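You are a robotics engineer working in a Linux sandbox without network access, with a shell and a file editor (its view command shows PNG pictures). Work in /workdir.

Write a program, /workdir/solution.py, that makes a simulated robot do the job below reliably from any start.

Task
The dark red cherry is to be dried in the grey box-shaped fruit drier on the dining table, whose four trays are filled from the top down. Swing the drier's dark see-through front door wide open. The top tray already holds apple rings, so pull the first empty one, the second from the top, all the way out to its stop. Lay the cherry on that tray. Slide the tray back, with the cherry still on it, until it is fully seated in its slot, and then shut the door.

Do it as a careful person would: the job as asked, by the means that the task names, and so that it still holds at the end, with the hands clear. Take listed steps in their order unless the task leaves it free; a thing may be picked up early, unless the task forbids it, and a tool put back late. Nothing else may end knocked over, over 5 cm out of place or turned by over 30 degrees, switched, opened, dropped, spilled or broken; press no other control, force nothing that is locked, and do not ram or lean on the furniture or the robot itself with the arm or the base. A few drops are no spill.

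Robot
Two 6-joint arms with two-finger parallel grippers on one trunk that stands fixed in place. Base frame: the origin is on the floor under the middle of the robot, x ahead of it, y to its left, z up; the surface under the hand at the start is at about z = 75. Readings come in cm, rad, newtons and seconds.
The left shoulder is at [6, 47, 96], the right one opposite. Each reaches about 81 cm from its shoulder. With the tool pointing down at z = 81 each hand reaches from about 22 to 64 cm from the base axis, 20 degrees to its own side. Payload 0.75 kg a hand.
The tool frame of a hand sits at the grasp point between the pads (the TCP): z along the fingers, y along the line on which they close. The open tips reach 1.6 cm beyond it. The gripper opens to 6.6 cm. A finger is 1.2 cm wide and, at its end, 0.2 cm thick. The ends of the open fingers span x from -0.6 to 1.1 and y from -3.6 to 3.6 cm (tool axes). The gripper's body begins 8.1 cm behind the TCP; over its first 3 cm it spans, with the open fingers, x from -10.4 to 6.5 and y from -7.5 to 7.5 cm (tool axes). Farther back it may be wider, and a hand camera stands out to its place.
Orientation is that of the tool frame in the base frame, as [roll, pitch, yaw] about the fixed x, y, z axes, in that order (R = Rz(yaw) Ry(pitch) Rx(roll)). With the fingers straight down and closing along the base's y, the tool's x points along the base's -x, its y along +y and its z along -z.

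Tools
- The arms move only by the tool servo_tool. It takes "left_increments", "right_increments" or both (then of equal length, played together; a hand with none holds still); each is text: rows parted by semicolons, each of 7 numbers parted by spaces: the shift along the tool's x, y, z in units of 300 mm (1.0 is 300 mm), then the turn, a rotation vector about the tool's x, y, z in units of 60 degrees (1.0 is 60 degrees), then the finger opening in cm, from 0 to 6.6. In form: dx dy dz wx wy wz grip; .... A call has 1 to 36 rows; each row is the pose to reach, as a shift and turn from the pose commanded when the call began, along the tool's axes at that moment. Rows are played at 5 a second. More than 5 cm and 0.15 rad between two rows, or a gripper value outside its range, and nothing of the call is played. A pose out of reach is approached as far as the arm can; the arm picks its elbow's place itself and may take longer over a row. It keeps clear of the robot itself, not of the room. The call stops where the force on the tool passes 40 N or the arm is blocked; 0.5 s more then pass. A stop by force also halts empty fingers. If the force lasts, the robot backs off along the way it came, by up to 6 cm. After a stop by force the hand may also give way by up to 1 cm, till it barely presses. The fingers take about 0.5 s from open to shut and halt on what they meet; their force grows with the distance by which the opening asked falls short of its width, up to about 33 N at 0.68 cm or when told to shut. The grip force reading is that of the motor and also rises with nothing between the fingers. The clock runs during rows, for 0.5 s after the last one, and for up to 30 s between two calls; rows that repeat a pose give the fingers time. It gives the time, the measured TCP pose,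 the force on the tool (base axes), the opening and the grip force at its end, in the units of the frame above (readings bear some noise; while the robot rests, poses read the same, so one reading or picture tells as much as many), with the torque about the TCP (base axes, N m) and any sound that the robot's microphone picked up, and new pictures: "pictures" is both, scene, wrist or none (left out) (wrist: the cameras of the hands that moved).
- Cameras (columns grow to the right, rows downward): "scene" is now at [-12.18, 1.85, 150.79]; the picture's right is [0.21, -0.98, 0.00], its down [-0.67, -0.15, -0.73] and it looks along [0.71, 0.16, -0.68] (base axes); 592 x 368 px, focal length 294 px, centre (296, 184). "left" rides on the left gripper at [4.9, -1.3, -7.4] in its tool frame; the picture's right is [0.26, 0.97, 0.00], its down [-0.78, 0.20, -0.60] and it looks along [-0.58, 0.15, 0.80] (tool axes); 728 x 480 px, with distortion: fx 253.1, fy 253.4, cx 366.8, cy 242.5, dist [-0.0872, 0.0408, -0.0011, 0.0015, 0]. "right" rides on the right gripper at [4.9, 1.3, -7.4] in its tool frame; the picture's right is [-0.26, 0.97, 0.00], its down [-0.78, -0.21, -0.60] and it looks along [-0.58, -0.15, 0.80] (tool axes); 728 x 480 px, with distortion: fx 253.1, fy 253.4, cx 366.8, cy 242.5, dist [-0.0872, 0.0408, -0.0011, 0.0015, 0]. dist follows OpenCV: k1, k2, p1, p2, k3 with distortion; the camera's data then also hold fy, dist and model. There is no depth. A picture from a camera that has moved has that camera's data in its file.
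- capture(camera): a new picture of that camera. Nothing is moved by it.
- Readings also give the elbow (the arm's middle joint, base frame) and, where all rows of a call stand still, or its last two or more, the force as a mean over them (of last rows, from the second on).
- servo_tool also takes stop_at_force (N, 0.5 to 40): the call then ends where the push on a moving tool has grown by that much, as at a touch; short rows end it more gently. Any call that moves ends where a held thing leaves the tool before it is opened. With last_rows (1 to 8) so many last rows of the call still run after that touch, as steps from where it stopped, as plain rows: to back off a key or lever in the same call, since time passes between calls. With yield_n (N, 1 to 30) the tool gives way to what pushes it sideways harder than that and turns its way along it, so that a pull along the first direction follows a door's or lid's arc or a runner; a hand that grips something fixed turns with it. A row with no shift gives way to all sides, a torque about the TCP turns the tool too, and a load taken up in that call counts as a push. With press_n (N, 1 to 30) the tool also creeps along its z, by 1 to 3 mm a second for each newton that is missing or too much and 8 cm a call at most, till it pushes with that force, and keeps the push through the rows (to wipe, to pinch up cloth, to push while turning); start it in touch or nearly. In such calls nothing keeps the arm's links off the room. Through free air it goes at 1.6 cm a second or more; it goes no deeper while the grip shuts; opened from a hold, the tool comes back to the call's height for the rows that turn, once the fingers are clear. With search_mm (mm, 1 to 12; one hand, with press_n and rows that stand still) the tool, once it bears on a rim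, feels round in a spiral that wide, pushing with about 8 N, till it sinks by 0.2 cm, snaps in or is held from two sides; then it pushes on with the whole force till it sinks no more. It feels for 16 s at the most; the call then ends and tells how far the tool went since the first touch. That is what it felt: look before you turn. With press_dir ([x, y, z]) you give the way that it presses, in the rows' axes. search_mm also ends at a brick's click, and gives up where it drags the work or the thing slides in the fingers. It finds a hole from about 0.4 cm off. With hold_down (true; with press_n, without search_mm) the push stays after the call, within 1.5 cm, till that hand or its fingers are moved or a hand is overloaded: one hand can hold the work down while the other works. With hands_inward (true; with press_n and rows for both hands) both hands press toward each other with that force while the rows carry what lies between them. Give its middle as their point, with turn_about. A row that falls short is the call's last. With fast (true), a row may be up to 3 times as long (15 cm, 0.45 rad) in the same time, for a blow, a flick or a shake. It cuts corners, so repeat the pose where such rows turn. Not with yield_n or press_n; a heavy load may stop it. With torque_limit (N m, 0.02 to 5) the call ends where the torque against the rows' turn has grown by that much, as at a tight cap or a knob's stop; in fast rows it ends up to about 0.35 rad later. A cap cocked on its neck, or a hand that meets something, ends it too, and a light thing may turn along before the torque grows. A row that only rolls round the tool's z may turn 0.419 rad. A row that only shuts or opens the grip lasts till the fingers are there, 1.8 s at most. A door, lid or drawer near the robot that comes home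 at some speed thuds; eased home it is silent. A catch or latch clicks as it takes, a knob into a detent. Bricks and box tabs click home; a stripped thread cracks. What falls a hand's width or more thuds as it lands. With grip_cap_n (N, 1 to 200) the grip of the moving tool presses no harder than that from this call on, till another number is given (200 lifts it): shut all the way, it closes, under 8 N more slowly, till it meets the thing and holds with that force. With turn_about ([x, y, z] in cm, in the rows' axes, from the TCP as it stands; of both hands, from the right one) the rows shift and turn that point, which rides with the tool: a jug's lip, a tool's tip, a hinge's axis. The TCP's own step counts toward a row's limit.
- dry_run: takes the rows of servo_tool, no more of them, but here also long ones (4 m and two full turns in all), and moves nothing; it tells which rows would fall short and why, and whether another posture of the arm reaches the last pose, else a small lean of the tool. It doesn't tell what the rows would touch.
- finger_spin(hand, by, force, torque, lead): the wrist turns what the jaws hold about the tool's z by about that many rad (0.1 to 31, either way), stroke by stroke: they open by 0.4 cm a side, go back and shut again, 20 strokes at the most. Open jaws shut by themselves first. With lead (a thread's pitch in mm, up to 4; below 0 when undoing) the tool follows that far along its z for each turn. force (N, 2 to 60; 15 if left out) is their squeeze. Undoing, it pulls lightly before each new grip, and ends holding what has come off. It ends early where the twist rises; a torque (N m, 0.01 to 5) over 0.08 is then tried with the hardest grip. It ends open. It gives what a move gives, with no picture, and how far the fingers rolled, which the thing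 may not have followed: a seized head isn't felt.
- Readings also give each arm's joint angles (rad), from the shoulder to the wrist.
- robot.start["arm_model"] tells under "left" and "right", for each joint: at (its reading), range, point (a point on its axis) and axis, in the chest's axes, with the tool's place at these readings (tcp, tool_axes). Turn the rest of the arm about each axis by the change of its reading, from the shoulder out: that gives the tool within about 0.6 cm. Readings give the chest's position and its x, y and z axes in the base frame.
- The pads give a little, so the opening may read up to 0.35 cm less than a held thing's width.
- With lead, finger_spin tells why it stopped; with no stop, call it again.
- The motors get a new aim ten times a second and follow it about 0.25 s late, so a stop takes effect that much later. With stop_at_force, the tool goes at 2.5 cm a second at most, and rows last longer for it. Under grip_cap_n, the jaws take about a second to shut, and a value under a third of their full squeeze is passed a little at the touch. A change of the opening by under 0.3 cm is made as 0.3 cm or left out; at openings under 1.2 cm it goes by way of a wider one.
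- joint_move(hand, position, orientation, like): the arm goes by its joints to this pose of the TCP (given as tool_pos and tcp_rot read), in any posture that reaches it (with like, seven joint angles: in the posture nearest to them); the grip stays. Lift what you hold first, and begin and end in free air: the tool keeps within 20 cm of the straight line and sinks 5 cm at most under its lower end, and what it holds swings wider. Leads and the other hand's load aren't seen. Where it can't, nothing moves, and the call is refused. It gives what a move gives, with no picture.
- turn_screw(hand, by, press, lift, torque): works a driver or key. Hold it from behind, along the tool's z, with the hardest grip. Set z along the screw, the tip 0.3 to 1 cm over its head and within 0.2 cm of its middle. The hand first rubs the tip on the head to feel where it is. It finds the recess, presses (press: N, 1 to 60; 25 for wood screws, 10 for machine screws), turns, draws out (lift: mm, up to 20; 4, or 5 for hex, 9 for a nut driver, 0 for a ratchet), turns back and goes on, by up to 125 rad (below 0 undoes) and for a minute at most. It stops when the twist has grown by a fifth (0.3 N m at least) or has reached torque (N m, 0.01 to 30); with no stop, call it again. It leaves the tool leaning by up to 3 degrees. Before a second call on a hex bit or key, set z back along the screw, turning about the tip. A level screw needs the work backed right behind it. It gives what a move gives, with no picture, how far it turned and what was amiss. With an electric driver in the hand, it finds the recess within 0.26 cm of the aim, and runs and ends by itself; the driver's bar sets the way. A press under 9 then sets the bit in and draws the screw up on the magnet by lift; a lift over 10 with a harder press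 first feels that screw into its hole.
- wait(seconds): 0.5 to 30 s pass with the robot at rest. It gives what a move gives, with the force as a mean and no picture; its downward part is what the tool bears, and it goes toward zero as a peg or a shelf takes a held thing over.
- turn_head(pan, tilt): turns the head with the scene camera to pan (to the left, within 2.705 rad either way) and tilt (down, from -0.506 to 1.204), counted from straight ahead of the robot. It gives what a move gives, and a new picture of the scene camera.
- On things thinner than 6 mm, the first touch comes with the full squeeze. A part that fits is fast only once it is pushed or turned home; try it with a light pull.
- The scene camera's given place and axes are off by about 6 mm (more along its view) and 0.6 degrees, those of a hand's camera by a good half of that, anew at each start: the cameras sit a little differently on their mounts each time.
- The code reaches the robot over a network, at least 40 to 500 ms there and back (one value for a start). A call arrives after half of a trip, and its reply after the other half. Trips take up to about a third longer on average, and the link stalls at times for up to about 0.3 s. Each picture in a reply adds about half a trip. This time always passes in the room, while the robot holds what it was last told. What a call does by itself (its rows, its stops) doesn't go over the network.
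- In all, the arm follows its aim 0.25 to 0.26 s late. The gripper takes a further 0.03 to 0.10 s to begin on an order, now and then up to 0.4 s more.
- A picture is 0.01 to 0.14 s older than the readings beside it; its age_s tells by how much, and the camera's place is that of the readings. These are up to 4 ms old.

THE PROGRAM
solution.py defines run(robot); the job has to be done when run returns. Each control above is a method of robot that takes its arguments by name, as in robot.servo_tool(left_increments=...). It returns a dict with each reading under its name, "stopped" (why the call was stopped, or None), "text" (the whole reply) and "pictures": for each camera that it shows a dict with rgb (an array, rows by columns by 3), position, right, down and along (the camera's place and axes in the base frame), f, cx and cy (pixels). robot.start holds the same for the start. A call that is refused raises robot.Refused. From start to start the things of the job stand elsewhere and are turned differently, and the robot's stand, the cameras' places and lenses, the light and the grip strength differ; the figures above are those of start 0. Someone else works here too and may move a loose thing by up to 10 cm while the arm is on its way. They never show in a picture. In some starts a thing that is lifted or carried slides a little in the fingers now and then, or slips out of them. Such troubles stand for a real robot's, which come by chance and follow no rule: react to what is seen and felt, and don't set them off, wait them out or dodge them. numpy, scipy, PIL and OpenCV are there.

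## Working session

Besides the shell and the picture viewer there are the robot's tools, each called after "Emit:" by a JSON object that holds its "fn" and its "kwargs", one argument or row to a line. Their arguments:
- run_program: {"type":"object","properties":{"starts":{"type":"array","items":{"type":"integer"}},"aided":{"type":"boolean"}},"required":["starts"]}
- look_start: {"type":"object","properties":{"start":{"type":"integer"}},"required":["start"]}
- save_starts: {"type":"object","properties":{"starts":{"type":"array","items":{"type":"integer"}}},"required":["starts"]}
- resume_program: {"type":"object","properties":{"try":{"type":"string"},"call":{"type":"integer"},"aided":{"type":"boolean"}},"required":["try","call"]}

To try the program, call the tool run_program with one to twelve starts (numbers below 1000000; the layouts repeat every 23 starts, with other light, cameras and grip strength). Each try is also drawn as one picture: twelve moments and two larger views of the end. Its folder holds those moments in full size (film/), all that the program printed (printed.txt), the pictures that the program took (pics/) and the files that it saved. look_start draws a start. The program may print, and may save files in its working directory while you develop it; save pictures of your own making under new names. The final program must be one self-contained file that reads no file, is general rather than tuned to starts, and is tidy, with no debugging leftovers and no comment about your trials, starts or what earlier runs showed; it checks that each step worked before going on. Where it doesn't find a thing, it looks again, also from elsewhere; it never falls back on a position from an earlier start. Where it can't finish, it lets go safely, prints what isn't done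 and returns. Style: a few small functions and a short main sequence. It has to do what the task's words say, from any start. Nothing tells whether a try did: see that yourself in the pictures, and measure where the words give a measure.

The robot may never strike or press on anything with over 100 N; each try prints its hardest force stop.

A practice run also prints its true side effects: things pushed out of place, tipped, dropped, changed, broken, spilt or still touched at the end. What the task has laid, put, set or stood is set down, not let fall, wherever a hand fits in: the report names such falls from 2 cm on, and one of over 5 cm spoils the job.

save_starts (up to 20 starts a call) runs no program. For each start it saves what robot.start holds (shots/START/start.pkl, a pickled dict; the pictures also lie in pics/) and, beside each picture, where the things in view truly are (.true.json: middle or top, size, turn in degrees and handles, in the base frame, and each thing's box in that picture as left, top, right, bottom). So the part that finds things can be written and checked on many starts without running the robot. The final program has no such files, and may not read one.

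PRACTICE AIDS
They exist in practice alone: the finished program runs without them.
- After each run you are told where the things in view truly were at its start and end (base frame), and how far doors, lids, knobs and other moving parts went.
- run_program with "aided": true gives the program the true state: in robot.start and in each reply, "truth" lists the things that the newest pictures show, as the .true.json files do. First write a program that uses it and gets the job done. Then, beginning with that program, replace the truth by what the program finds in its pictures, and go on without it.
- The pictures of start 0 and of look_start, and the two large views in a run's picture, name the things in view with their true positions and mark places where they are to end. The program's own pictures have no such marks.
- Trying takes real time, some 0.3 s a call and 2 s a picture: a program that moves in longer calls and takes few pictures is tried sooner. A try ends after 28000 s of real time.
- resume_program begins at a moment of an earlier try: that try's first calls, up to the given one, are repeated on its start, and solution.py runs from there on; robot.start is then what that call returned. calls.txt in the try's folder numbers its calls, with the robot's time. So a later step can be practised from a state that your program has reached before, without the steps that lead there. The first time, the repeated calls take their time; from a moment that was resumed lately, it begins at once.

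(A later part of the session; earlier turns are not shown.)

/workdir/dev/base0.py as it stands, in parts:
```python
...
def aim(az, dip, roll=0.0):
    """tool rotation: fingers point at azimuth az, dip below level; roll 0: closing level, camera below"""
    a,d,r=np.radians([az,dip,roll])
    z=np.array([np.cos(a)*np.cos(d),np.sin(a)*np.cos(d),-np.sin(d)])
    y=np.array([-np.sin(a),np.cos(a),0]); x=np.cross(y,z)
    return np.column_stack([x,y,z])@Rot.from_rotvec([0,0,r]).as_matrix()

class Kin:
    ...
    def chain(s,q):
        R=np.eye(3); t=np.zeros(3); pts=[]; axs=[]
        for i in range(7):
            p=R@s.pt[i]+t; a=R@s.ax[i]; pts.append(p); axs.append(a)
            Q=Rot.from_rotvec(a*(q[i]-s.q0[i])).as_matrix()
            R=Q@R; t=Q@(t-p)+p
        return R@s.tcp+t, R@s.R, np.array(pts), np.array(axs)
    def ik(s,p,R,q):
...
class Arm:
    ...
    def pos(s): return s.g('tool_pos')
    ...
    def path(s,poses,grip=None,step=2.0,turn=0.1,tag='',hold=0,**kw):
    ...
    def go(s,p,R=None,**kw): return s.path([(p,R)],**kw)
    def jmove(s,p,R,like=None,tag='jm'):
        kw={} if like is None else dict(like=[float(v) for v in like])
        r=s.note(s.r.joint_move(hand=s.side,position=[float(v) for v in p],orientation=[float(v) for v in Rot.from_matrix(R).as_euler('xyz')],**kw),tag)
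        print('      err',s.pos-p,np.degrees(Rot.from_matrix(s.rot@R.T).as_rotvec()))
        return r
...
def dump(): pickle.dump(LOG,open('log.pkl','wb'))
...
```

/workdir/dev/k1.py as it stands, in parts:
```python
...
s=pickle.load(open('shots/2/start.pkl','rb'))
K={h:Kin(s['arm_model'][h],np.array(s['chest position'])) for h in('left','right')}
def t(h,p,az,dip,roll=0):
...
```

View /workdir/dev/a.png

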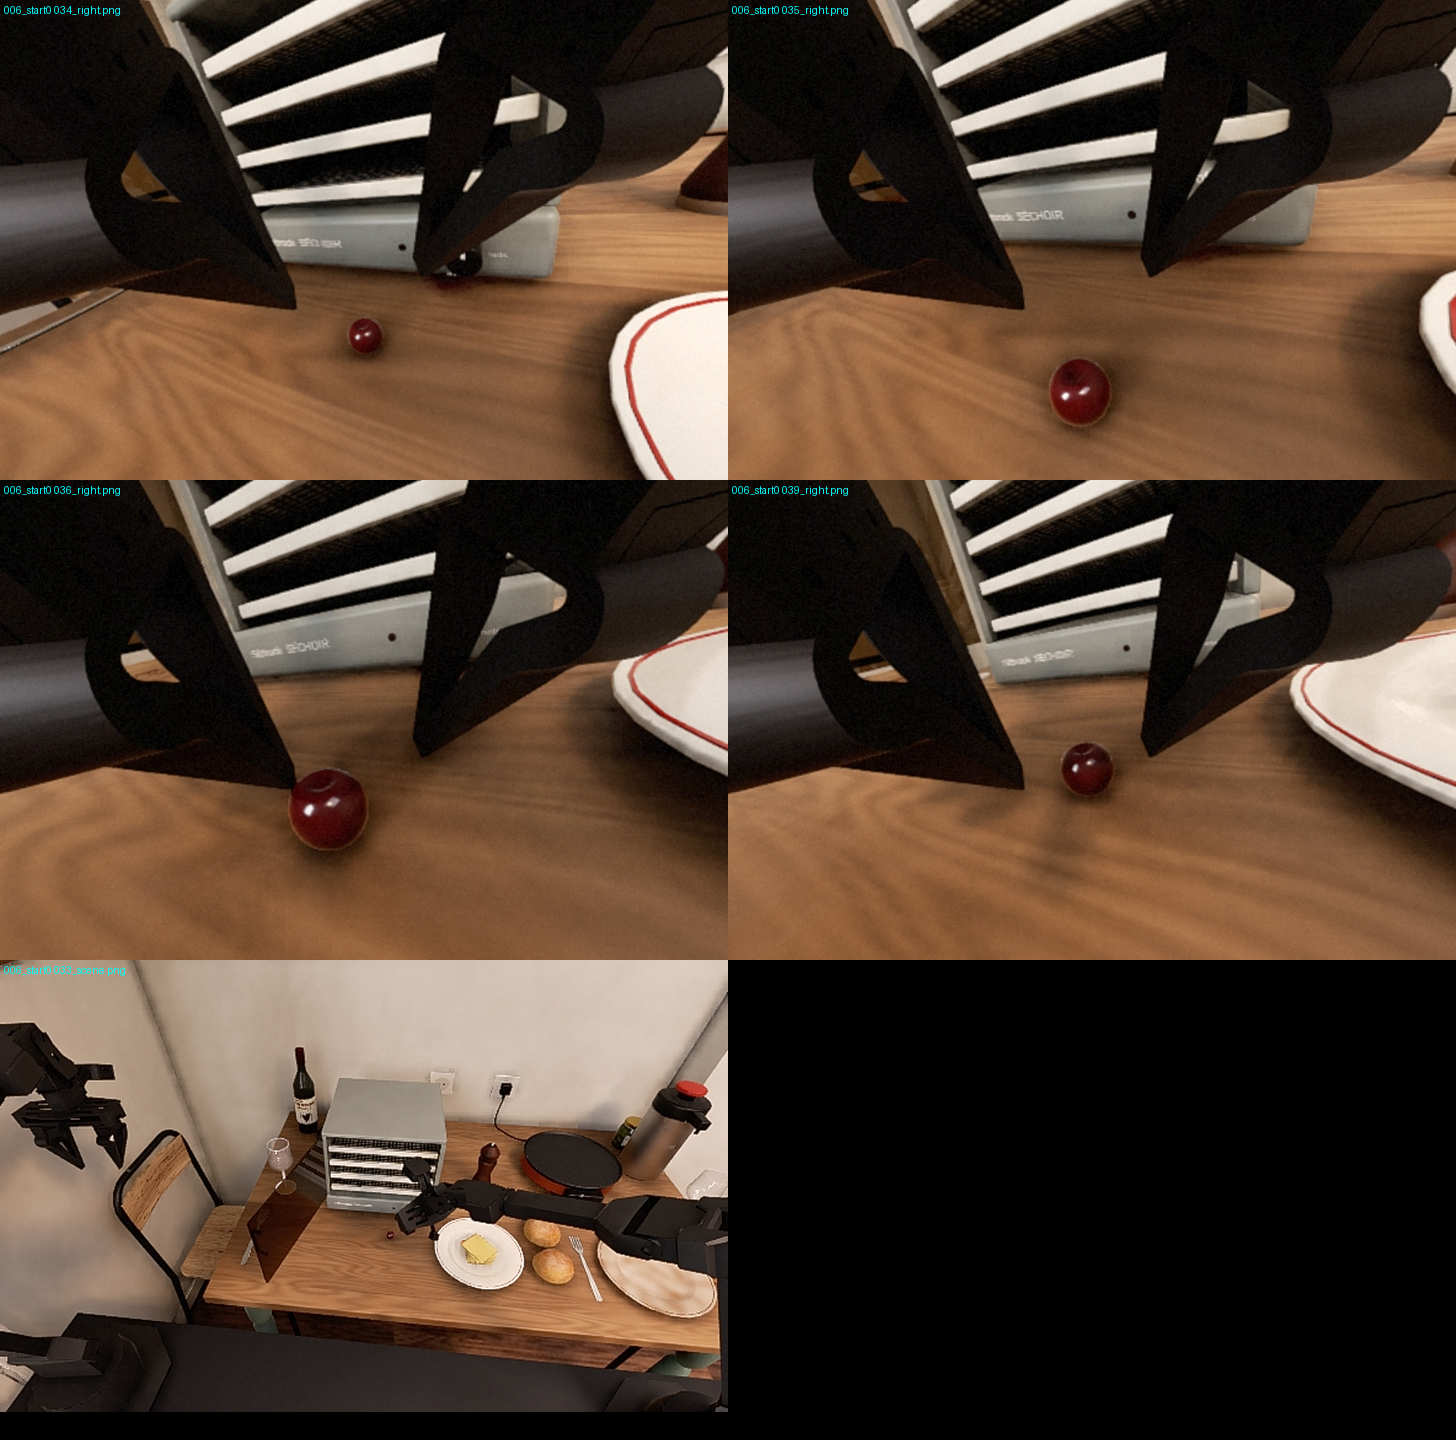

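```bash
cd /workdir; cat > dev/e1.py <<'E'
def run(robot):
    st={'last':dict(robot.start)}
    rng=np.random.default_rng(int(robot.start['right_tool_pos'][0]*100)); D=[]
    for side,homes in(('right',[([38,-8,92],aim(42,65)),([42,-12,96],aim(10,35))]),('left',[([36,10,108],aim(-40,80)),([42,6,100],aim(-18,25,90))])):
        A=Arm(robot,side,st)
        if side=='right': Arm(robot,'left',st).go([32,50,112],aim(0,90),step=3); st['lc']=None
        else: Arm(robot,'right',st).go([32,-45,112],aim(0,90),step=3)
        pc,Rc=np.array(homes[0][0],float),homes[0][1]
        A.jmove(pc,Rc)
        D.append((side,pc,Rc,st['last'],'jm'))
        for hp,hR in homes:
            for k in range(22):
                p=np.array(hp)+rng.uniform(-3,3,3); R=Rot.from_rotvec(rng.uniform(-.08,.08,3)).as_matrix()@hR
                if k%3==2: p=pc+rng.uniform(-.7,.7,3); R=Rc
                w=Rot.from_matrix(Rc.T@R).as_rotvec(); d=Rc.T@(p-pc)
                n=max(2,int(np.ceil(max(np.linalg.norm(d)/(1 if k%2 else 2.5),np.linalg.norm(w)/.1))))
                txt='; '.join(' '.join(f'{v:.5f}' for v in np.r_[d/30*j/n,w/np.radians(60)*j/n,6.6]) for j in range(1,n+1))
                r=robot.servo_tool(**{side+'_increments':txt}); st['last']=r; pc,Rc=p,R
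                D.append((side,pc,Rc,r,'mv'))
                if k%7==6: r=robot.wait(seconds=2); D.append((side,pc,Rc,r,'wait'))
    pickle.dump((robot.start['arm_model'],D),open('id.pkl','wb'))
E
cat dev/base0.py dev/e1.py > solution.py
```

```text
(no output)
```

Emit:
{"fn": "run_program", "kwargs": {
  "starts": [2,3,7],
  "aided": true
}}

```text
start 2: the program ran to its end; ended at 148 s after 104 calls; force stops 0; side effects: none; picture: runs/007_start2/film.png
truly, at the start (base frame, cm): fruit drier door middle [58.3, 2.8, 91.2], turned to 0.2 degrees (shut 0.0, open 110.0); cherry middle [41.6, 0.5, 76.0], turned -24.0 degrees; raclette cheese slice middle [47.0, -23.0, 77.7], turned -48.0 degrees; raclette cheese slice middle [47.0, -23.0, 77.1], turned -62.0 degrees; raclette cheese slice middle [47.0, -23.0, 76.5], turned -76.0 degrees; raclette cheese slice middle [47.0, -23.0, 75.9], turned -90.0 degrees; cheese plate middle [47.0, -23.0, 75.9], turned -90.0 degrees; fruit drier heat dial middle [56.9, -6.0, 78.2], turned to 0.0 degrees (shut 0.0, open 200.0)
truly, at the end (base frame, cm): fruit drier door middle [58.3, 2.8, 91.2], turned to 0.2 degrees (shut 0.0, open 110.0); cherry middle [41.6, 0.5, 76.0], turned -24.0 degrees; fruit drier heat dial middle [56.9, -6.0, 78.2], turned to 0.0 degrees (shut 0.0, open 200.0); fruit drier middle [73.0, 3.0, 88.1], turned -90.0 degrees; fork middle [47.0, 35.5, 75.1], turned -90.0 degrees; raclette cheese slice middle [47.0, -23.0, 77.7], turned -48.0 degrees; raclette cheese slice middle [47.0, -23.0, 77.1], turned -62.0 degrees; wine glass middle [66.0, 32.0, 83.2], turned -90.0 degrees; raclette cheese slice middle [47.0, -23.0, 76.5], turned -76.0 degrees; raclette cheese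 slice middle [47.0, -23.0, 75.9], turned -90.0 degrees; cheese plate middle [47.0, -23.0, 75.9], turned -90.0 degrees; bread roll middle [44.0, -40.5, 77.3]; fork middle [46.0, -49.5, 75.1], turned -90.0 degrees; bread roll middle [55.0, -40.5, 77.3]; dinner plate middle [46.0, -65.0, 75.9], turned -90.0 degrees
truly, parts that move: fruit drier door turns from 0 (shut) to 110 (open) degrees: 0.2 at the start, 0.2 to 0.2 on the way, 0.2 at the end; fruit drier heat dial turns from 0 (shut) to 200 (open) degrees: 0 at the start, 0 to 0 on the way, 0 at the end; pepper mill head turns from 0 (shut) to 360 (open) degrees: -0 at the start, -0 to -0 on the way, -0 at the end
[1]  t=3.4 left p=[ 31.81  49.98 111.73] q=[-0.12 -0.31  0.    1.71  0.01  1.75 -0.13] F=[-10.   -2.3 -10.4] gap=6.6 gf=0.0 stop=None
       fruit drier door 0.2 [[55.7, -9.0, 91.5]]
      err [-0.19 -0.02 -0.27] [-0.72 -0.11 -0.09]
[2] jm t=5.2 right p=[37.83 -8.   91.83] q=[ 0.92  0.32  0.    1.69 -0.11  0.72  0.26] F=[1.3 3.  5.7] gap=6.6 gf=0.0 stop=None
       fruit drier door 0.2 [[55.7, -9.0, 91.5]]
      err [-0.17  0.   -0.17] [-0.3   0.45 -0.16]
[3]  t=75.9 right p=[ 31.63 -45.27 112.16] q=[ 0.05 -0.33  0.    1.71  0.03  1.75  0.05] F=[ -9.4  -0.2 -10.3] gap=6.6 gf=0.1 stop=None
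       fruit drier door 0.2 [[55.7, -9.0, 91.5]]
      err [-0.37 -0.27  0.16] [ 1.58 -1.2   0.05]
[4] jm t=77.8 left p=[ 35.9   10.28 107.38] q=[ 0.9   0.31  0.    1.12 -0.03  1.57  0.2 ] F=[-10.   14.4  -7.6] gap=6.6 gf=0.0 stop=None
       fruit drier door 0.2 [[55.7, -9.0, 91.5]]
      err [-0.1   0.28 -0.62] [1.06 0.95 0.01]

start 3: the program ran to its end; ended at 176 s after 104 calls; force stops 0; side effects: none; picture: runs/007_start3/film.png
truly, at the start (base frame, cm): fruit drier door middle [63.3, 7.8, 91.2], turned to 0.2 degrees (shut 0.0, open 110.0); cherry middle [36.7, -10.8, 76.0], turned -55.0 degrees; raclette cheese slice middle [52.0, -18.0, 77.7], turned -48.0 degrees; raclette cheese slice middle [52.0, -18.0, 77.1], turned -62.0 degrees; raclette cheese slice middle [52.0, -18.0, 76.5], turned -76.0 degrees; raclette cheese slice middle [52.0, -18.0, 75.9], turned -90.0 degrees; cheese plate middle [52.0, -18.0, 75.9], turned -90.0 degrees
truly, at the end (base frame, cm): fruit drier door middle [63.3, 7.8, 91.2], turned to 0.2 degrees (shut 0.0, open 110.0); cherry middle [36.7, -10.8, 76.0], turned -55.0 degrees; fruit drier heat dial middle [61.9, -1.0, 78.2], turned to 0.0 degrees (shut 0.0, open 200.0); raclette cheese slice middle [52.0, -18.0, 77.7], turned -48.0 degrees; raclette cheese slice middle [52.0, -18.0, 77.1], turned -62.0 degrees; raclette cheese slice middle [52.0, -18.0, 76.5], turned -76.0 degrees; raclette cheese slice middle [52.0, -18.0, 75.9], turned -90.0 degrees; cheese plate middle [52.0, -18.0, 75.9], turned -90.0 degrees; fruit drier middle [78.0, 8.0, 88.1], turned -90.0 degrees; bread roll middle [49.0, -35.5, 77.3]; fork middle [52.0, 40.5, 75.1], turned -90.0 degrees; wine glass middle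 [71.0, 37.0, 83.2], turned -90.0 degrees; fork middle [51.0, -44.5, 75.1], turned -90.0 degrees; dinner plate middle [51.0, -60.0, 75.9], turned -90.0 degrees
truly, parts that move: fruit drier door turns from 0 (shut) to 110 (open) degrees: 0.2 at the start, 0.2 to 0.2 on the way, 0.2 at the end; fruit drier heat dial turns from 0 (shut) to 200 (open) degrees: 0 at the start, 0 to 0 on the way, 0 at the end; pepper mill head turns from 0 (shut) to 360 (open) degrees: -0 at the start, -0 to -0 on the way, -0 at the end
[1]  t=3.3 left p=[ 31.67  50.12 111.58] q=[-0.13 -0.32  0.    1.71  0.01  1.75 -0.13] F=[-10.4  -1.9 -10.3] gap=6.59 gf=0.2 stop=None
       fruit drier door 0.2 [[60.7, -4.0, 91.5]]
      err [-0.33  0.12 -0.42] [-0.66 -0.11 -0.09]
[2] jm t=5.5 right p=[37.82 -7.91 91.86] q=[ 0.92  0.32  0.    1.69 -0.11  0.72  0.26] F=[2.6 4.5 7.1] gap=6.59 gf=0.1 stop=None
       fruit drier door 0.2 [[60.7, -4.0, 91.5]]
      err [-0.18  0.09 -0.14] [-0.18  0.48 -0.28]
[3]  t=91.6 right p=[ 31.5  -45.34 112.1 ] q=[ 0.04 -0.34  0.    1.72  0.04  1.74  0.04] F=[-11.4   0.  -11.6] gap=6.59 gf=0.0 stop=None
       fruit drier door 0.2 [[60.7, -4.0, 91.5]]
      err [-0.5  -0.34  0.1 ] [ 2.04 -1.25  0.51]
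[4] jm t=93.8 left p=[ 35.9   10.28 107.34] q=[ 0.9   0.31  0.    1.12 -0.04  1.57  0.2 ] F=[-10.8  14.8  -8.9] gap=6.59 gf=0.0 stop=None
       fruit drier door 0.2 [[60.7, -4.0, 91.5]]
      err [-0.1   0.28 -0.66] [ 1.07  0.78 -0.15]

start 7: the program ran to its end; ended at 181 s after 104 calls; force stops 0; side effects: none; picture: runs/007_start7/film.png
truly, at the start (base frame, cm): fruit drier door middle [58.3, 2.8, 91.2], turned to 0.2 degrees (shut 0.0, open 110.0); cherry middle [37.3, 3.0, 76.0], turned -14.0 degrees; raclette cheese slice middle [47.0, -23.0, 77.7], turned -48.0 degrees; raclette cheese slice middle [47.0, -23.0, 77.1], turned -62.0 degrees; raclette cheese slice middle [47.0, -23.0, 76.5], turned -76.0 degrees; raclette cheese slice middle [47.0, -23.0, 75.9], turned -90.0 degrees; cheese plate middle [47.0, -23.0, 75.9], turned -90.0 degrees; fruit drier heat dial middle [56.9, -6.0, 78.2], turned to 0.0 degrees (shut 0.0, open 200.0); bread roll middle [44.0, -40.5, 77.3]
truly, at the end (base frame, cm): fruit drier door middle [58.3, 2.8, 91.2], turned to 0.2 degrees (shut 0.0, open 110.0); cherry middle [37.3, 3.0, 76.0], turned -14.0 degrees; fruit drier heat dial middle [56.9, -6.0, 78.2], turned to 0.0 degrees (shut 0.0, open 200.0); raclette cheese slice middle [47.0, -23.0, 77.7], turned -48.0 degrees; raclette cheese slice middle [47.0, -23.0, 77.1], turned -62.0 degrees; raclette cheese slice middle [47.0, -23.0, 76.5], turned -76.0 degrees; raclette cheese slice middle [47.0, -23.0, 75.9], turned -90.0 degrees; bread roll middle [44.0, -40.5, 77.3]; cheese plate middle [47.0, -23.0, 75.9], turned -90.0 degrees; fruit drier middle [73.0, 3.0, 88.1], turned -90.0 degrees; fork middle [47.0, 35.5, 75.1], turned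 -90.0 degrees; wine glass middle [66.0, 32.0, 83.2], turned -90.0 degrees; fork middle [46.0, -49.5, 75.1], turned -90.0 degrees; bread roll middle [55.0, -40.5, 77.3]; dinner plate middle [46.0, -65.0, 75.9], turned -90.0 degrees
truly, parts that move: fruit drier door turns from 0 (shut) to 110 (open) degrees: 0.2 at the start, 0.2 to 0.2 on the way, 0.2 at the end; fruit drier heat dial turns from 0 (shut) to 200 (open) degrees: 0 at the start, 0 to 0 on the way, 0 at the end; pepper mill head turns from 0 (shut) to 360 (open) degrees: -0 at the start, -0 to -0 on the way, -0 at the end
[1]  t=3.3 left p=[ 31.7   50.02 111.86] q=[-0.12 -0.31  0.    1.7   0.01  1.76 -0.12] F=[-8.4 -2.  -9.6] gap=6.59 gf=0.1 stop=None
       fruit drier door 0.2 [[55.7, -9.0, 91.5]]
      err [-0.3   0.02 -0.14] [-0.61 -0.11  0.03]
[2] jm t=5.5 right p=[38.08 -8.14 91.88] q=[ 0.91  0.32  0.    1.69 -0.12  0.72  0.26] F=[2.6 3.2 6.8] gap=6.59 gf=0.0 stop=None
       fruit drier door 0.2 [[55.7, -9.0, 91.5]]
      err [ 0.08 -0.14 -0.12] [-0.26  0.33 -0.47]
[3]  t=92.4 right p=[ 31.83 -44.71 111.43] q=[ 0.08 -0.31  0.    1.72  0.01  1.74  0.07] F=[-10.9  -0.9 -11.5] gap=6.59 gf=0.0 stop=None
       fruit drier door 0.2 [[55.7, -9.0, 91.5]]
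      err [-0.17  0.29 -0.57] [0.49 0.17 0.49]
[4] jm t=94.6 left p=[ 35.84  10.33 107.36] q=[ 0.9   0.3   0.    1.13 -0.04  1.57  0.2 ] F=[-11.6  13.8  -7. ] gap=6.59 gf=0.0 stop=None
       fruit drier door 0.2 [[55.7, -9.0, 91.5]]
      err [-0.16  0.33 -0.64] [ 0.99  0.86 -0.05]
```

```bash
cd /workdir; cat > dev/id.py <<'E'
import sys; sys.path.insert(0,'dev')
from base0 import *
from PIL import Image, ImageDraw
im=Image.new('RGB',(1500,1000),'white'); dr=ImageDraw.Draw(im)
for si,st in enumerate([2,3,7]):
    am,D=pickle.load(open(f'runs/007_start{st}/id.pkl','rb'))
    for hi,h in enumerate(('right','left')):
        K=Kin(am[h],np.array([0,0,96.])); rows=[]; qp=None; fk=[]
        for side,pc,Rc,r,tag in D:
            if side!=h: continue
            q=np.array(r[h+'_joint angles']); p=np.array(r[h+'_tool_pos']); R=Rot.from_euler('xyz',r[h+'_tcp_rot']).as_matrix()
            pp,RR,pts,axs=K.chain(q); fk.append(np.r_[pp-p,np.degrees(Rot.from_matrix(RR@R.T).as_rotvec())])
            qc,_=K.ik(pc,Rc,q); qm,_=K.ik(p,R,q)
            J=np.r_[np.cross(axs,pp-pts).T/100,axs.T]; tau=J.T@np.r_[r[h+'_ft_force'],r[h+'_ft_torque']]
            if qp is not None: rows.append(np.r_[qc-qp,qc-qm,tau,tag=='wait',np.linalg.norm(p-pc)])
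            qp=qm
        rows=np.array(rows); print(st,h,'fk err',np.abs(fk).max(0),'pos err mean/max',rows[:,-1].mean(),rows[:,-1].max())
        for jj,j in enumerate([0,1,3,4,5,6]):
            ox,oy=125+250*jj,125+250*hi
            dr.line([ox-120,oy,ox+120,oy],fill='gray'); dr.line([ox,oy-120,ox,oy+120],fill='gray'); dr.line([ox,oy+500-120,ox,oy+620],fill='gray');dr.line([ox-120,oy+500,ox+120,oy+500],fill='gray')
            for r in rows:
                x=ox+np.clip(r[j]*1200,-120,120); y=oy-r[7+j]*4000; col=['red','green','blue'][si]
                dr.ellipse([x-2,y-2,x+2,y+2],fill=None if r[-2] else col,outline=col)
                x=ox+np.clip(r[14+j]*(10 if j<4 else 150),-120,120); y+=500; dr.ellipse([x-2,y-2,x+2,y+2],fill=col)
im.save('dev/a.png')
E
python3 dev/id.py
```

```text
2 right fk err [0.08 0.07 0.09 0.16 0.13 0.15] pos err mean/max 1.4859867559418032 2.8781573800893576
2 left fk err [0.07 0.05 0.06 0.12 0.18 0.16] pos err mean/max 1.3984570714453881 2.7671800439584984
3 right fk err [0.05 0.07 0.07 0.15 0.13 0.2 ] pos err mean/max 1.4623806724430781 2.8358903798403614
3 left fk err [0.05 0.06 0.09 0.17 0.17 0.14] pos err mean/max 1.239343843030202 2.8377434006594147
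7 right fk err [0.06 0.07 0.08 0.15 0.13 0.13] pos err mean/max 1.3059834791915703 2.5020119487841
7 left fk err [0.06 0.05 0.08 0.13 0.13 0.11] pos err mean/max 1.2964091054498854 2.8392226369574796
```

View /workdir/dev/a.png

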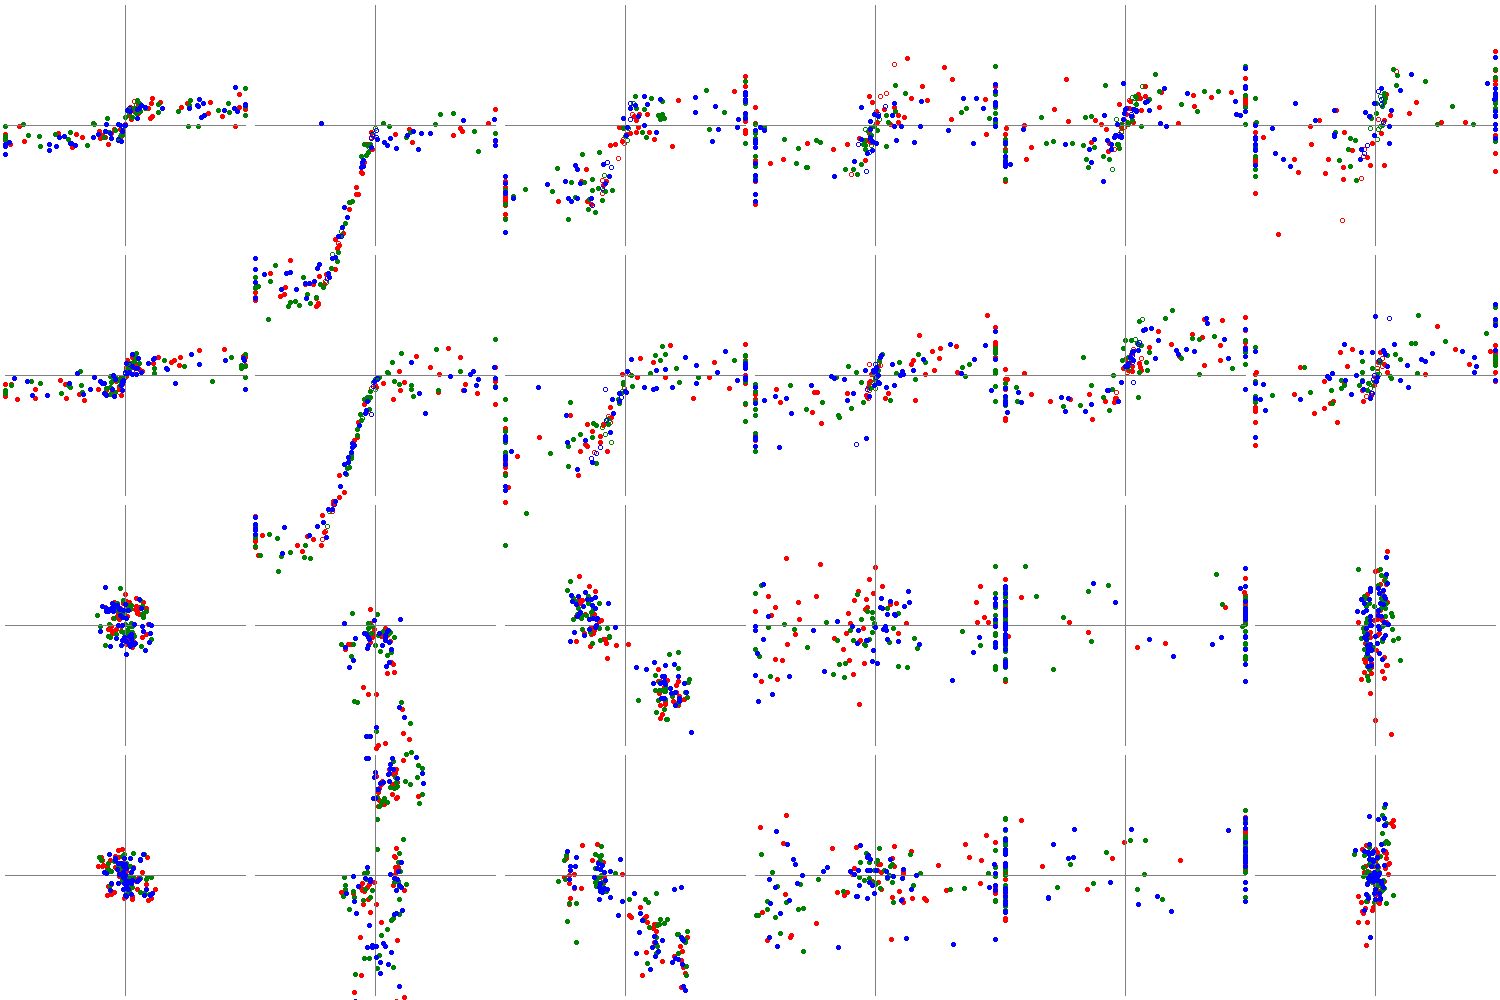

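```bash
cd /workdir; cat > dev/id2.py <<'E'
import sys; sys.path.insert(0,'dev')
from base0 import *
np.set_printoptions(precision=4)
rows=[]
for si,st in enumerate([2,3,7]):
    am,D=pickle.load(open(f'runs/007_start{st}/id.pkl','rb'))
    for hi,h in enumerate(('right','left')):
        K=Kin(am[h],np.array([0,0,96.])); qp=None;n=0
        for side,pc,Rc,r,tag in D:
            if side!=h: continue
            q=np.array(r[h+'_joint angles']); p=np.array(r[h+'_tool_pos']); R=Rot.from_euler('xyz',r[h+'_tcp_rot']).as_matrix()
            pp,RR,pts,axs=K.chain(q); qc,_=K.ik(pc,Rc,q); qm,_=K.ik(p,R,q)
            e=np.cross(axs[1],[0,0,1]); n+=1
            if tag=='wait' and si==0: print('wait drift',qm-qp)
            if qp is not None and tag!='wait': rows.append(np.r_[qm-qp,qc-qm,(pts[3]-pts[1])@e,(pts[5]-pts[3])@e,(pp-pts[5])@e,si,hi*2+(n>26)])
            qp=qm
rows=np.array(rows)
for j in(0,1,3,4,5,6):
    for sg in(1,-1):
        m=rows[:,j]*sg>0.006; y=rows[m,7+j]
        print(j,sg,m.sum(),'mean %.4f sd %.4f'%(y.mean(),y.std()),'by start',np.array([y[rows[m,-2]==k].mean() for k in range(3)]),'by home',np.array([y[rows[m,-1]==k].mean() for k in range(4)]))
        if j in(1,3) and sg<0:
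            for X in(np.c_[np.ones(m.sum()),rows[m,14:17]],np.c_[rows[m,14]*(j==1)+rows[m,15]+.5*rows[m,16]]):
                c=np.linalg.lstsq(X,y,rcond=None)[0]; print('    ',c*100,(y-X@c).std())
print([rows[rows[:,-1]==k,14:17].mean(0) for k in range(4)])
E
python3 dev/id2.py
```

```text
wait drift [ 0.0019 -0.0017  0.      0.0036 -0.0076 -0.0028  0.005 ]
wait drift [-0.0009  0.0014  0.     -0.0051  0.0017  0.0037 -0.0019]
wait drift [ 0.0016 -0.0013  0.      0.0039 -0.0024 -0.0011  0.0016]
wait drift [-0.0006 -0.0005  0.      0.003   0.0016 -0.0006 -0.0035]
wait drift [ 0.001  -0.0012  0.      0.0023 -0.0028  0.0005  0.0018]
wait drift [-0.0008  0.0004  0.     -0.0019  0.0013 -0.002  -0.0023]
wait drift [ 0.0054 -0.0022  0.      0.0032 -0.007  -0.003   0.0042]
wait drift [ 0.0001 -0.001   0.     -0.0056  0.0005  0.0096  0.0002]
wait drift [-0.0003 -0.003   0.      0.004   0.0001 -0.001  -0.0003]
wait drift [-0.0005  0.0019  0.     -0.003   0.0019  0.0015 -0.0016]
wait drift [ 0.0015  0.0004  0.     -0.0005 -0.0025  0.0009  0.0019]
wait drift [-0.0006  0.0005  0.     -0.0016 -0.0009 -0.0008  0.0015]
0 1 96 mean 0.0034 sd 0.0022 by start [0.0038 0.0031 0.0033] by home [0.0037 0.0045 0.0024 0.0027]
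0 -1 102 mean -0.0030 sd 0.0018 by start [-0.0035 -0.0023 -0.0033] by home [-0.0033 -0.0028 -0.0027 -0.0034]
1 1 78 mean -0.0014 sd 0.0034 by start [-0.0012 -0.0004 -0.0025] by home [-0.0029 -0.0013  0.0006 -0.0028]
1 -1 82 mean -0.0401 sd 0.0056 by start [-0.0404 -0.0424 -0.0373] by home [-0.0424 -0.0367 -0.0407 -0.0412]
     [-0.0198 -0.1071 -0.0829 -0.035 ] 0.005270768359381046
     [-0.0897] 0.005286700323118134
3 1 110 mean 0.0016 sd 0.0041 by start [0.0014 0.0016 0.0018] by home [ 0.0042  0.0015 -0.0005  0.0013]
3 -1 106 mean -0.0176 sd 0.0059 by start [-0.0186 -0.0172 -0.0169] by home [-0.0163 -0.0167 -0.0202 -0.0161]
     [-0.101   0.0831 -0.111   0.0093] 0.005495040037787823
     [-0.0566] 0.00585286464985435
4 1 108 mean 0.0032 sd 0.0052 by start [0.005  0.0026 0.0016] by home [0.0049 0.0032 0.0034 0.0016]
4 -1 100 mean -0.0069 sd 0.0058 by start [-0.007  -0.0068 -0.0071] by home [-0.0058 -0.0072 -0.0031 -0.0103]
5 1 99 mean 0.0066 sd 0.0042 by start [0.007  0.0062 0.0067] by home [0.0052 0.0081 0.0073 0.0062]
5 -1 99 mean -0.0042 sd 0.0050 by start [-0.0036 -0.0035 -0.0054] by home [-0.0061 -0.0014 -0.0049 -0.0045]
6 1 107 mean 0.0047 sd 0.0060 by start [0.0035 0.0055 0.0049] by home [0.0048 0.0031 0.0027 0.0073]
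6 -1 121 mean -0.0040 sd 0.0060 by start [-0.0063 -0.0035 -0.0018] by home [-0.0045 -0.0055 -0.0028 -0.003 ]
[array([15.7993, 26.8041,  7.6057]), array([13.301 , 24.6883, 10.5104]), array([15.4521, 29.6439,  2.9155]), array([14.7817, 25.8602, 12.5123])]
```

```bash
cd /workdir; cat > dev/fing.py <<'E'
import pickle,numpy as np,cv2
out=[]
for h in('right','left'):
    acc=np.zeros((480,728)); crops=[]
    for i in range(23):
        a=pickle.load(open(f'shots/{i}/start.pkl','rb'))['pictures'][h]['rgb']
        g=cv2.GaussianBlur(a.astype(np.float32),(0,0),1); m=(g.max(2)<62); acc+=m
    out.append(np.dstack([acc/23*255]*3).astype('uint8'))
    for x in range(0,728,50): cv2.line(out[-1],(x,0),(x,479),(0,160,0) if x%100 else (0,0,255),1)
    for y in range(0,480,50): cv2.line(out[-1],(0,y),(727,y),(0,160,0) if y%100 else (0,0,255),1)
z=[cv2.resize(o[140:260,260:490],(728,380),interpolation=cv2.INTER_NEAREST) for o in out]
cv2.imwrite('dev/a.png',np.vstack([np.hstack(out),np.hstack(z)]))
E
python3 dev/fing.py
```

```text
(no output)
```

View /workdir/dev/a.png

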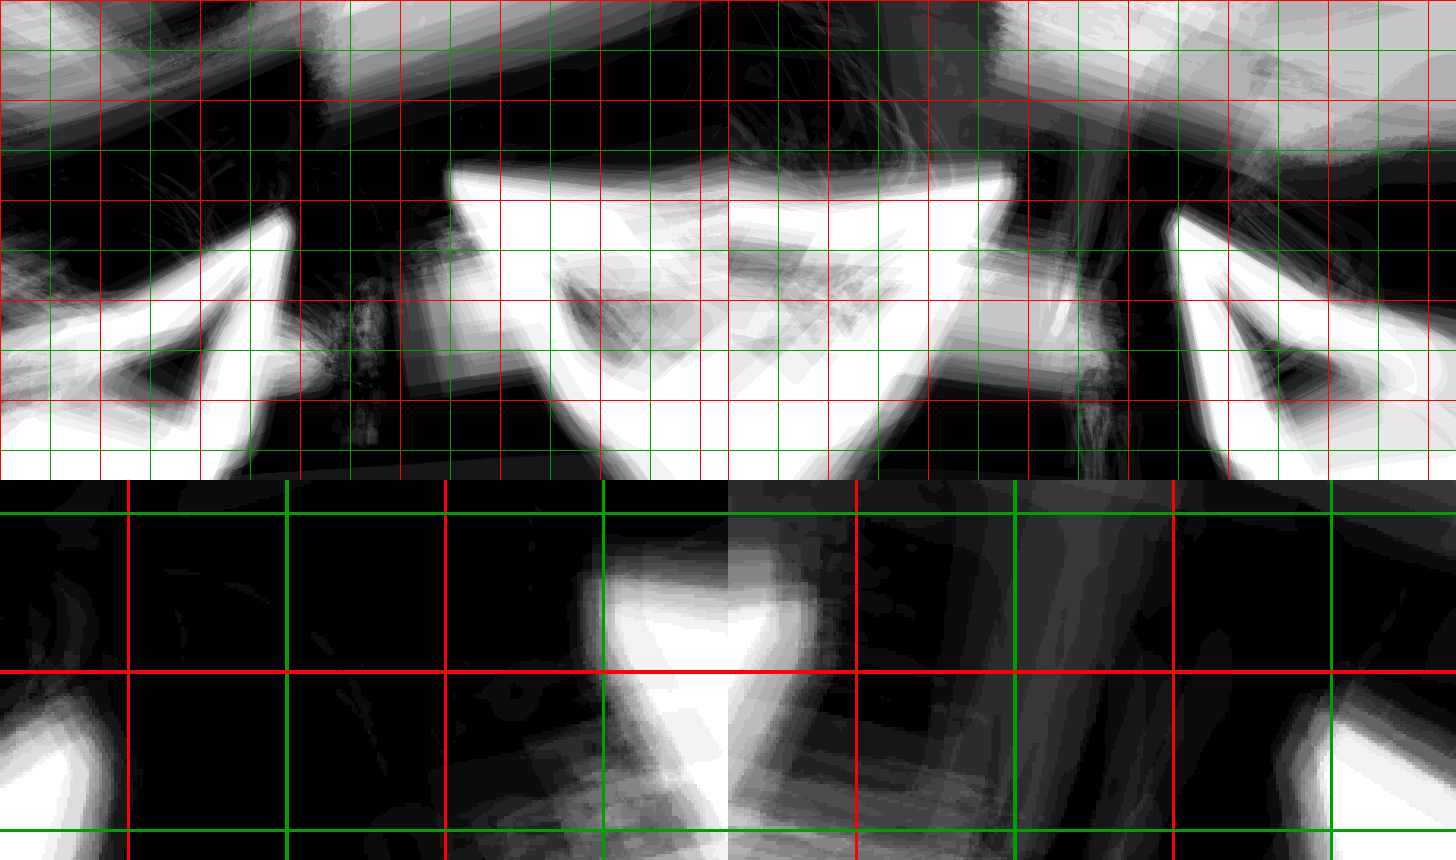

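```bash
cd /workdir; cat > dev/vis0.py <<'E'
import numpy as np, cv2
from scipy.spatial.transform import Rotation as Rot
from scipy.ndimage import map_coordinates

FINGERS=[np.array([(440,155),(728,145),(728,480),(600,480),(520,365),(440,195)]),
         np.array([(290,193),(303,225),(280,400),(262,460),(235,480),(0,480),(0,295),(120,280)])]
class View:
    def __init__(s,pic,hand=None):
        s.pic=pic; s.pos=np.array(pic['position'],float)
        s.axes=Rot.from_matrix(np.array([pic[k] for k in('right','down','along')])).as_matrix()
        s.f=np.array([pic['f'],pic.get('fy',pic['f'])]); s.c=np.array([pic['cx'],pic['cy']])-0.5
        s.dist=np.array(pic.get('dist',np.zeros(5)),float)
        s.grey=np.log(pic['rgb'].astype(np.float32).mean(2)+20)
        s.free=np.ones(s.grey.shape,np.uint8)
        if hand:
            for p in FINGERS: cv2.fillPoly(s.free,[p],0)
            if hand=='left': s.free=s.free[:,::-1].copy()
        s.free[:3]=s.free[-3:]=0; s.free[:,:3]=s.free[:,-3:]=0
    def px(s,P):
        X=(P-s.pos)@s.axes.T
        n=X[...,:2]/np.maximum(X[...,2:],1e-3); n=np.clip(n,-3,3); x,y=n[...,0],n[...,1]; r=x*x+y*y
        k1,k2,p1,p2,k3=s.dist; g=1+r*(k1+r*(k2+r*k3))
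        return np.stack([x*g+2*p1*x*y+p2*(r+2*x*x),y*g+p1*(r+2*y*y)+2*p2*x*y],-1)*s.f+s.c
    def at(s,im,uv):
        h,w=im.shape[:2]; i=np.rint(uv).astype(int)
        return im[np.clip(i[...,1],0,h-1),np.clip(i[...,0],0,w-1)]
    def normals(s,P,T):
        uv=s.px(P); t=s.px(P+.2*T)-uv; t/=np.linalg.norm(t,axis=-1,keepdims=True)+1e-9
        return uv,np.stack([-t[...,1],t[...,0]],-1)
    def grad(s,blur):
        g=cv2.GaussianBlur(s.grey,(0,0),blur)
        return np.dstack([cv2.Sobel(g,-1,1,0),cv2.Sobel(g,-1,0,1)])*(blur*2.5/8)
    def score(s,P,T,G):
        uv,n=s.normals(P,T)
        return (np.clip((s.at(G,uv)*n).sum(-1),-.3,.6)*s.at(s.free,uv)).mean(-1)
    def snap(s,P,T,reach):
        uv,n=s.normals(P,T); d=np.arange(-reach-1,reach+1.01,.5)
        q=uv[:,None]+n[:,None]*d[:,None]
        lin=cv2.GaussianBlur(s.pic['rgb'].astype(np.float32).mean(2),(0,0),1.0)
        prof=map_coordinates(lin,[q[...,1],q[...,0]],order=1,mode='nearest')
        g=(prof[:,4:]-prof[:,:-4]); d=d[2:-2]
        k=(g*np.exp(-.5*(d/reach)**2)).argmax(1); i=np.arange(len(P))
        hit=uv+n*d[k,None]
        ok=(g[i,k]>3+.06*prof[i,k+2])&(s.at(s.free,hit)>0)&(k>0)&(k<len(d)-1)
        return hit,n,ok

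def sample(edges,step=1.0):
    P,T,I=[],[],[]
    for k,(a,b) in enumerate(edges):
        a,b=np.array(a,float),np.array(b,float); L=np.linalg.norm(b-a); n=max(2,int(L/step))
        for u in (np.arange(n)+.5)/n: P.append(a+(b-a)*(.04+.92*u)); T.append((b-a)/L); I.append(k)
    return np.array(P),np.array(T),np.array(I)

def moved(P,T,x,about):
    x=np.asarray(x,float); Q=Rot.from_rotvec(x[...,:3]).as_matrix().swapaxes(-1,-2)
    return (P-about)@Q+about+x[...,None,3:],T@Q

def refine(v,P,T,x,about,sigma):
    x=np.array(x,float)
    for reach in(8,6,4,3,3):
        hit,n,ok=v.snap(*moved(P,T,x,about),reach)
        res=lambda x:((v.px(moved(P,T,x,about)[0])-hit)*n).sum(-1)
        for it in range(3):
            e=res(x); J=((res(x+np.eye(6)*1e-4)-e)/1e-4).T
            w=ok/(1+(e/(reach/3))**2)/4
            x-=np.linalg.solve(J.T@(J*w[:,None])+np.diag(sigma**-2.),J.T@(w*e)+x/sigma**2)
    e=res(x)
    return x,ok&(np.abs(e)<1.5),e,ok

def align(v,P,T):
    a=np.radians(np.arange(-10,10.1,1.25)); b=np.radians(np.arange(-6,6.1,2))
    look=v.axes[2]
    X=np.array([np.r_[np.array([i,j,k])@v.axes,look*d] for i in a for j in a for k in b for d in(-1.5,0,1.5)])
    G=v.grad(4); sc=np.concatenate([v.score(*moved(P[::2],T[::2],c,v.pos),G) for c in np.array_split(X,8)])
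    best=None
    for k in range(4):
        i=sc.argmax(); r=refine(v,P,T,X[i],v.pos,np.array([.08]*3+[1.5]*3))
        if best is None or r[1].sum()>best[1].sum(): best=r
        sc[np.linalg.norm(X[:,:3]-X[i,:3],axis=1)<.05]=-1
    return best

def quad(x,y0,y1,z0,z1,bright):
    c=[(x,y1,z1),(x,y0,z1),(x,y0,z0),(x,y1,z0)]
    if not bright: c=c[::-1]
    return [(c[i],c[(i+1)%4]) for i in range(4)]
def show(v,P,inl=None,g=.6):
    im=((v.pic['rgb']/255.)**g*255).astype('uint8').copy(); uv=v.px(P)
    for i,u in enumerate(uv):
        if np.abs(u).max()<2000: cv2.circle(im,tuple(np.rint(u*16).astype(int)),16,(0,255,0) if inl is None or inl[i] else (255,0,0),-1,cv2.LINE_AA,4)
    return im
def loadpic(f):
    import json
    c=json.load(open(f.replace('.png','.json'))); c['rgb']=cv2.imread(f)[:,:,::-1].copy()
    return View(c,'left' if 'left' in f else 'right' if 'right' in f else None)
def sheet(ims,cols=2,out='dev/a.png'):
    ims=list(ims)
    while len(ims)%cols: ims.append(ims[0]*0)
    cv2.imwrite(out,np.vstack([np.hstack(ims[i:i+cols]) for i in range(0,len(ims),cols)])[:,:,::-1])
E
cat > dev/t1.py <<'E'
import sys,time; sys.path.insert(0,'dev')
from vis0 import *
np.set_printoptions(precision=2,suppress=True,linewidth=170)
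v=loadpic('shots/0/pics/000_right.png'); v.pos=np.array([4.86,1.3,-7.4]); v.axes=Rot.from_matrix([[-.26,.97,0],[-.78,-.21,-.6],[-.58,-.15,.8]]).as_matrix()
for u,y in[((453,168),3.3),((451,188),3.3),((285,208),-3.3),((291,226),-3.3)]:
    n=cv2.undistortPoints(np.array([[u]],float),np.array([[253.1,0,366.8],[0,253.4,242.5],[0,0,1]]),v.dist)[0,0]; r=np.r_[n,1]@v.axes; print(v.pos+r*(y-v.pos[1])/r[1],v.pos+r*(1.6-v.pos[2])/r[2])
print(v.px(np.array([[x,y,1.6] for y in(3.3,-3.3) for x in(.6,-.6)])))
o=np.array([58,3,0]); ims=[]
shut=quad(0.05,-14.9,14.9,81.3,101.1,False)
opn=sum([quad(1.9,-13,13,z-.7,z+.7,True) for z in(96.4,92,87.6,83.2)],[])
for f,ed in[('003_start0/pics/001',shut),('003_start0/pics/006',shut),('005_start0/pics/027',opn),('005_start0/pics/028',opn),('005_start0/pics/029',opn),('005_start0/pics/030',opn)]:
    v=loadpic(f'runs/{f}_right.png'); P,T,I=sample(ed); P=P+o; t=time.time()
    x,inl,e,ok=align(v,P,T); print(f,np.degrees(x[:3]),x[3:],inl.sum(),ok.sum(),'%.1fs'%(time.time()-t),np.array([np.median(e[ok&(I==k)]) if (ok&(I==k)).any() else np.nan for k in range(len(ed))]))
    ims.append(show(v,moved(P,T,x,v.pos)[0],inl)[::-1,::-1])
sheet(ims)
E
python3 dev/t1.py
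```

```text
[1.28 3.3  0.64] [0.85 3.54 1.6 ]
[0.3  3.3  1.14] [0.06 3.41 1.6 ]
[ 0.81 -3.3   1.86] [ 0.92 -3.17  1.6 ]
[ 0.06 -3.3   1.59] [ 0.05 -3.31  1.6 ]
[[446.61 175.24]
 [448.98 202.83]
 [285.05 214.76]
 [296.91 237.5 ]]
003_start0/pics/001 [-4.17 -2.33  1.55] [ 0.67  0.23 -0.23] 52 52 0.2s [0.03 0.02 0.01 0.  ]
003_start0/pics/006 [-2.83 -2.68  3.76] [0.74 0.47 0.35] 64 67 0.2s [0.   0.16 0.07 0.37]
005_start0/pics/027 [-4.17 -2.02  1.13] [ 0.3  -0.08  0.03] 167 190 0.3s [-0.02   nan  0.02   nan -0.02  0.01  0.02   nan  0.25  0.26  0.45   nan  2.51 -0.24  0.07   nan]
005_start0/pics/028 [-4.42 -1.94  0.85] [ 0.17 -2.03  0.03] 133 146 0.3s [-0.01   nan -0.     nan  0.02   nan -0.01   nan  2.02  0.03 -0.02   nan -0.5   0.09 -0.47   nan]
005_start0/pics/029 [-4.64 -1.16  2.03] [-0.25 -0.36 -0.53] 150 159 0.3s [ 0.03   nan  0.14   nan  2.26   nan -0.16   nan -0.3   0.01 -0.16   nan  0.03  0.02 -0.03   nan]
005_start0/pics/030 [-3.82 -3.05  0.63] [-0.   -0.   -0.09] 136 148 0.3s [-0.11   nan -0.44   nan -0.48 -0.03 -0.49   nan -0.23 -0.01 -0.     nan  2.49  0.03  0.5    nan]
```

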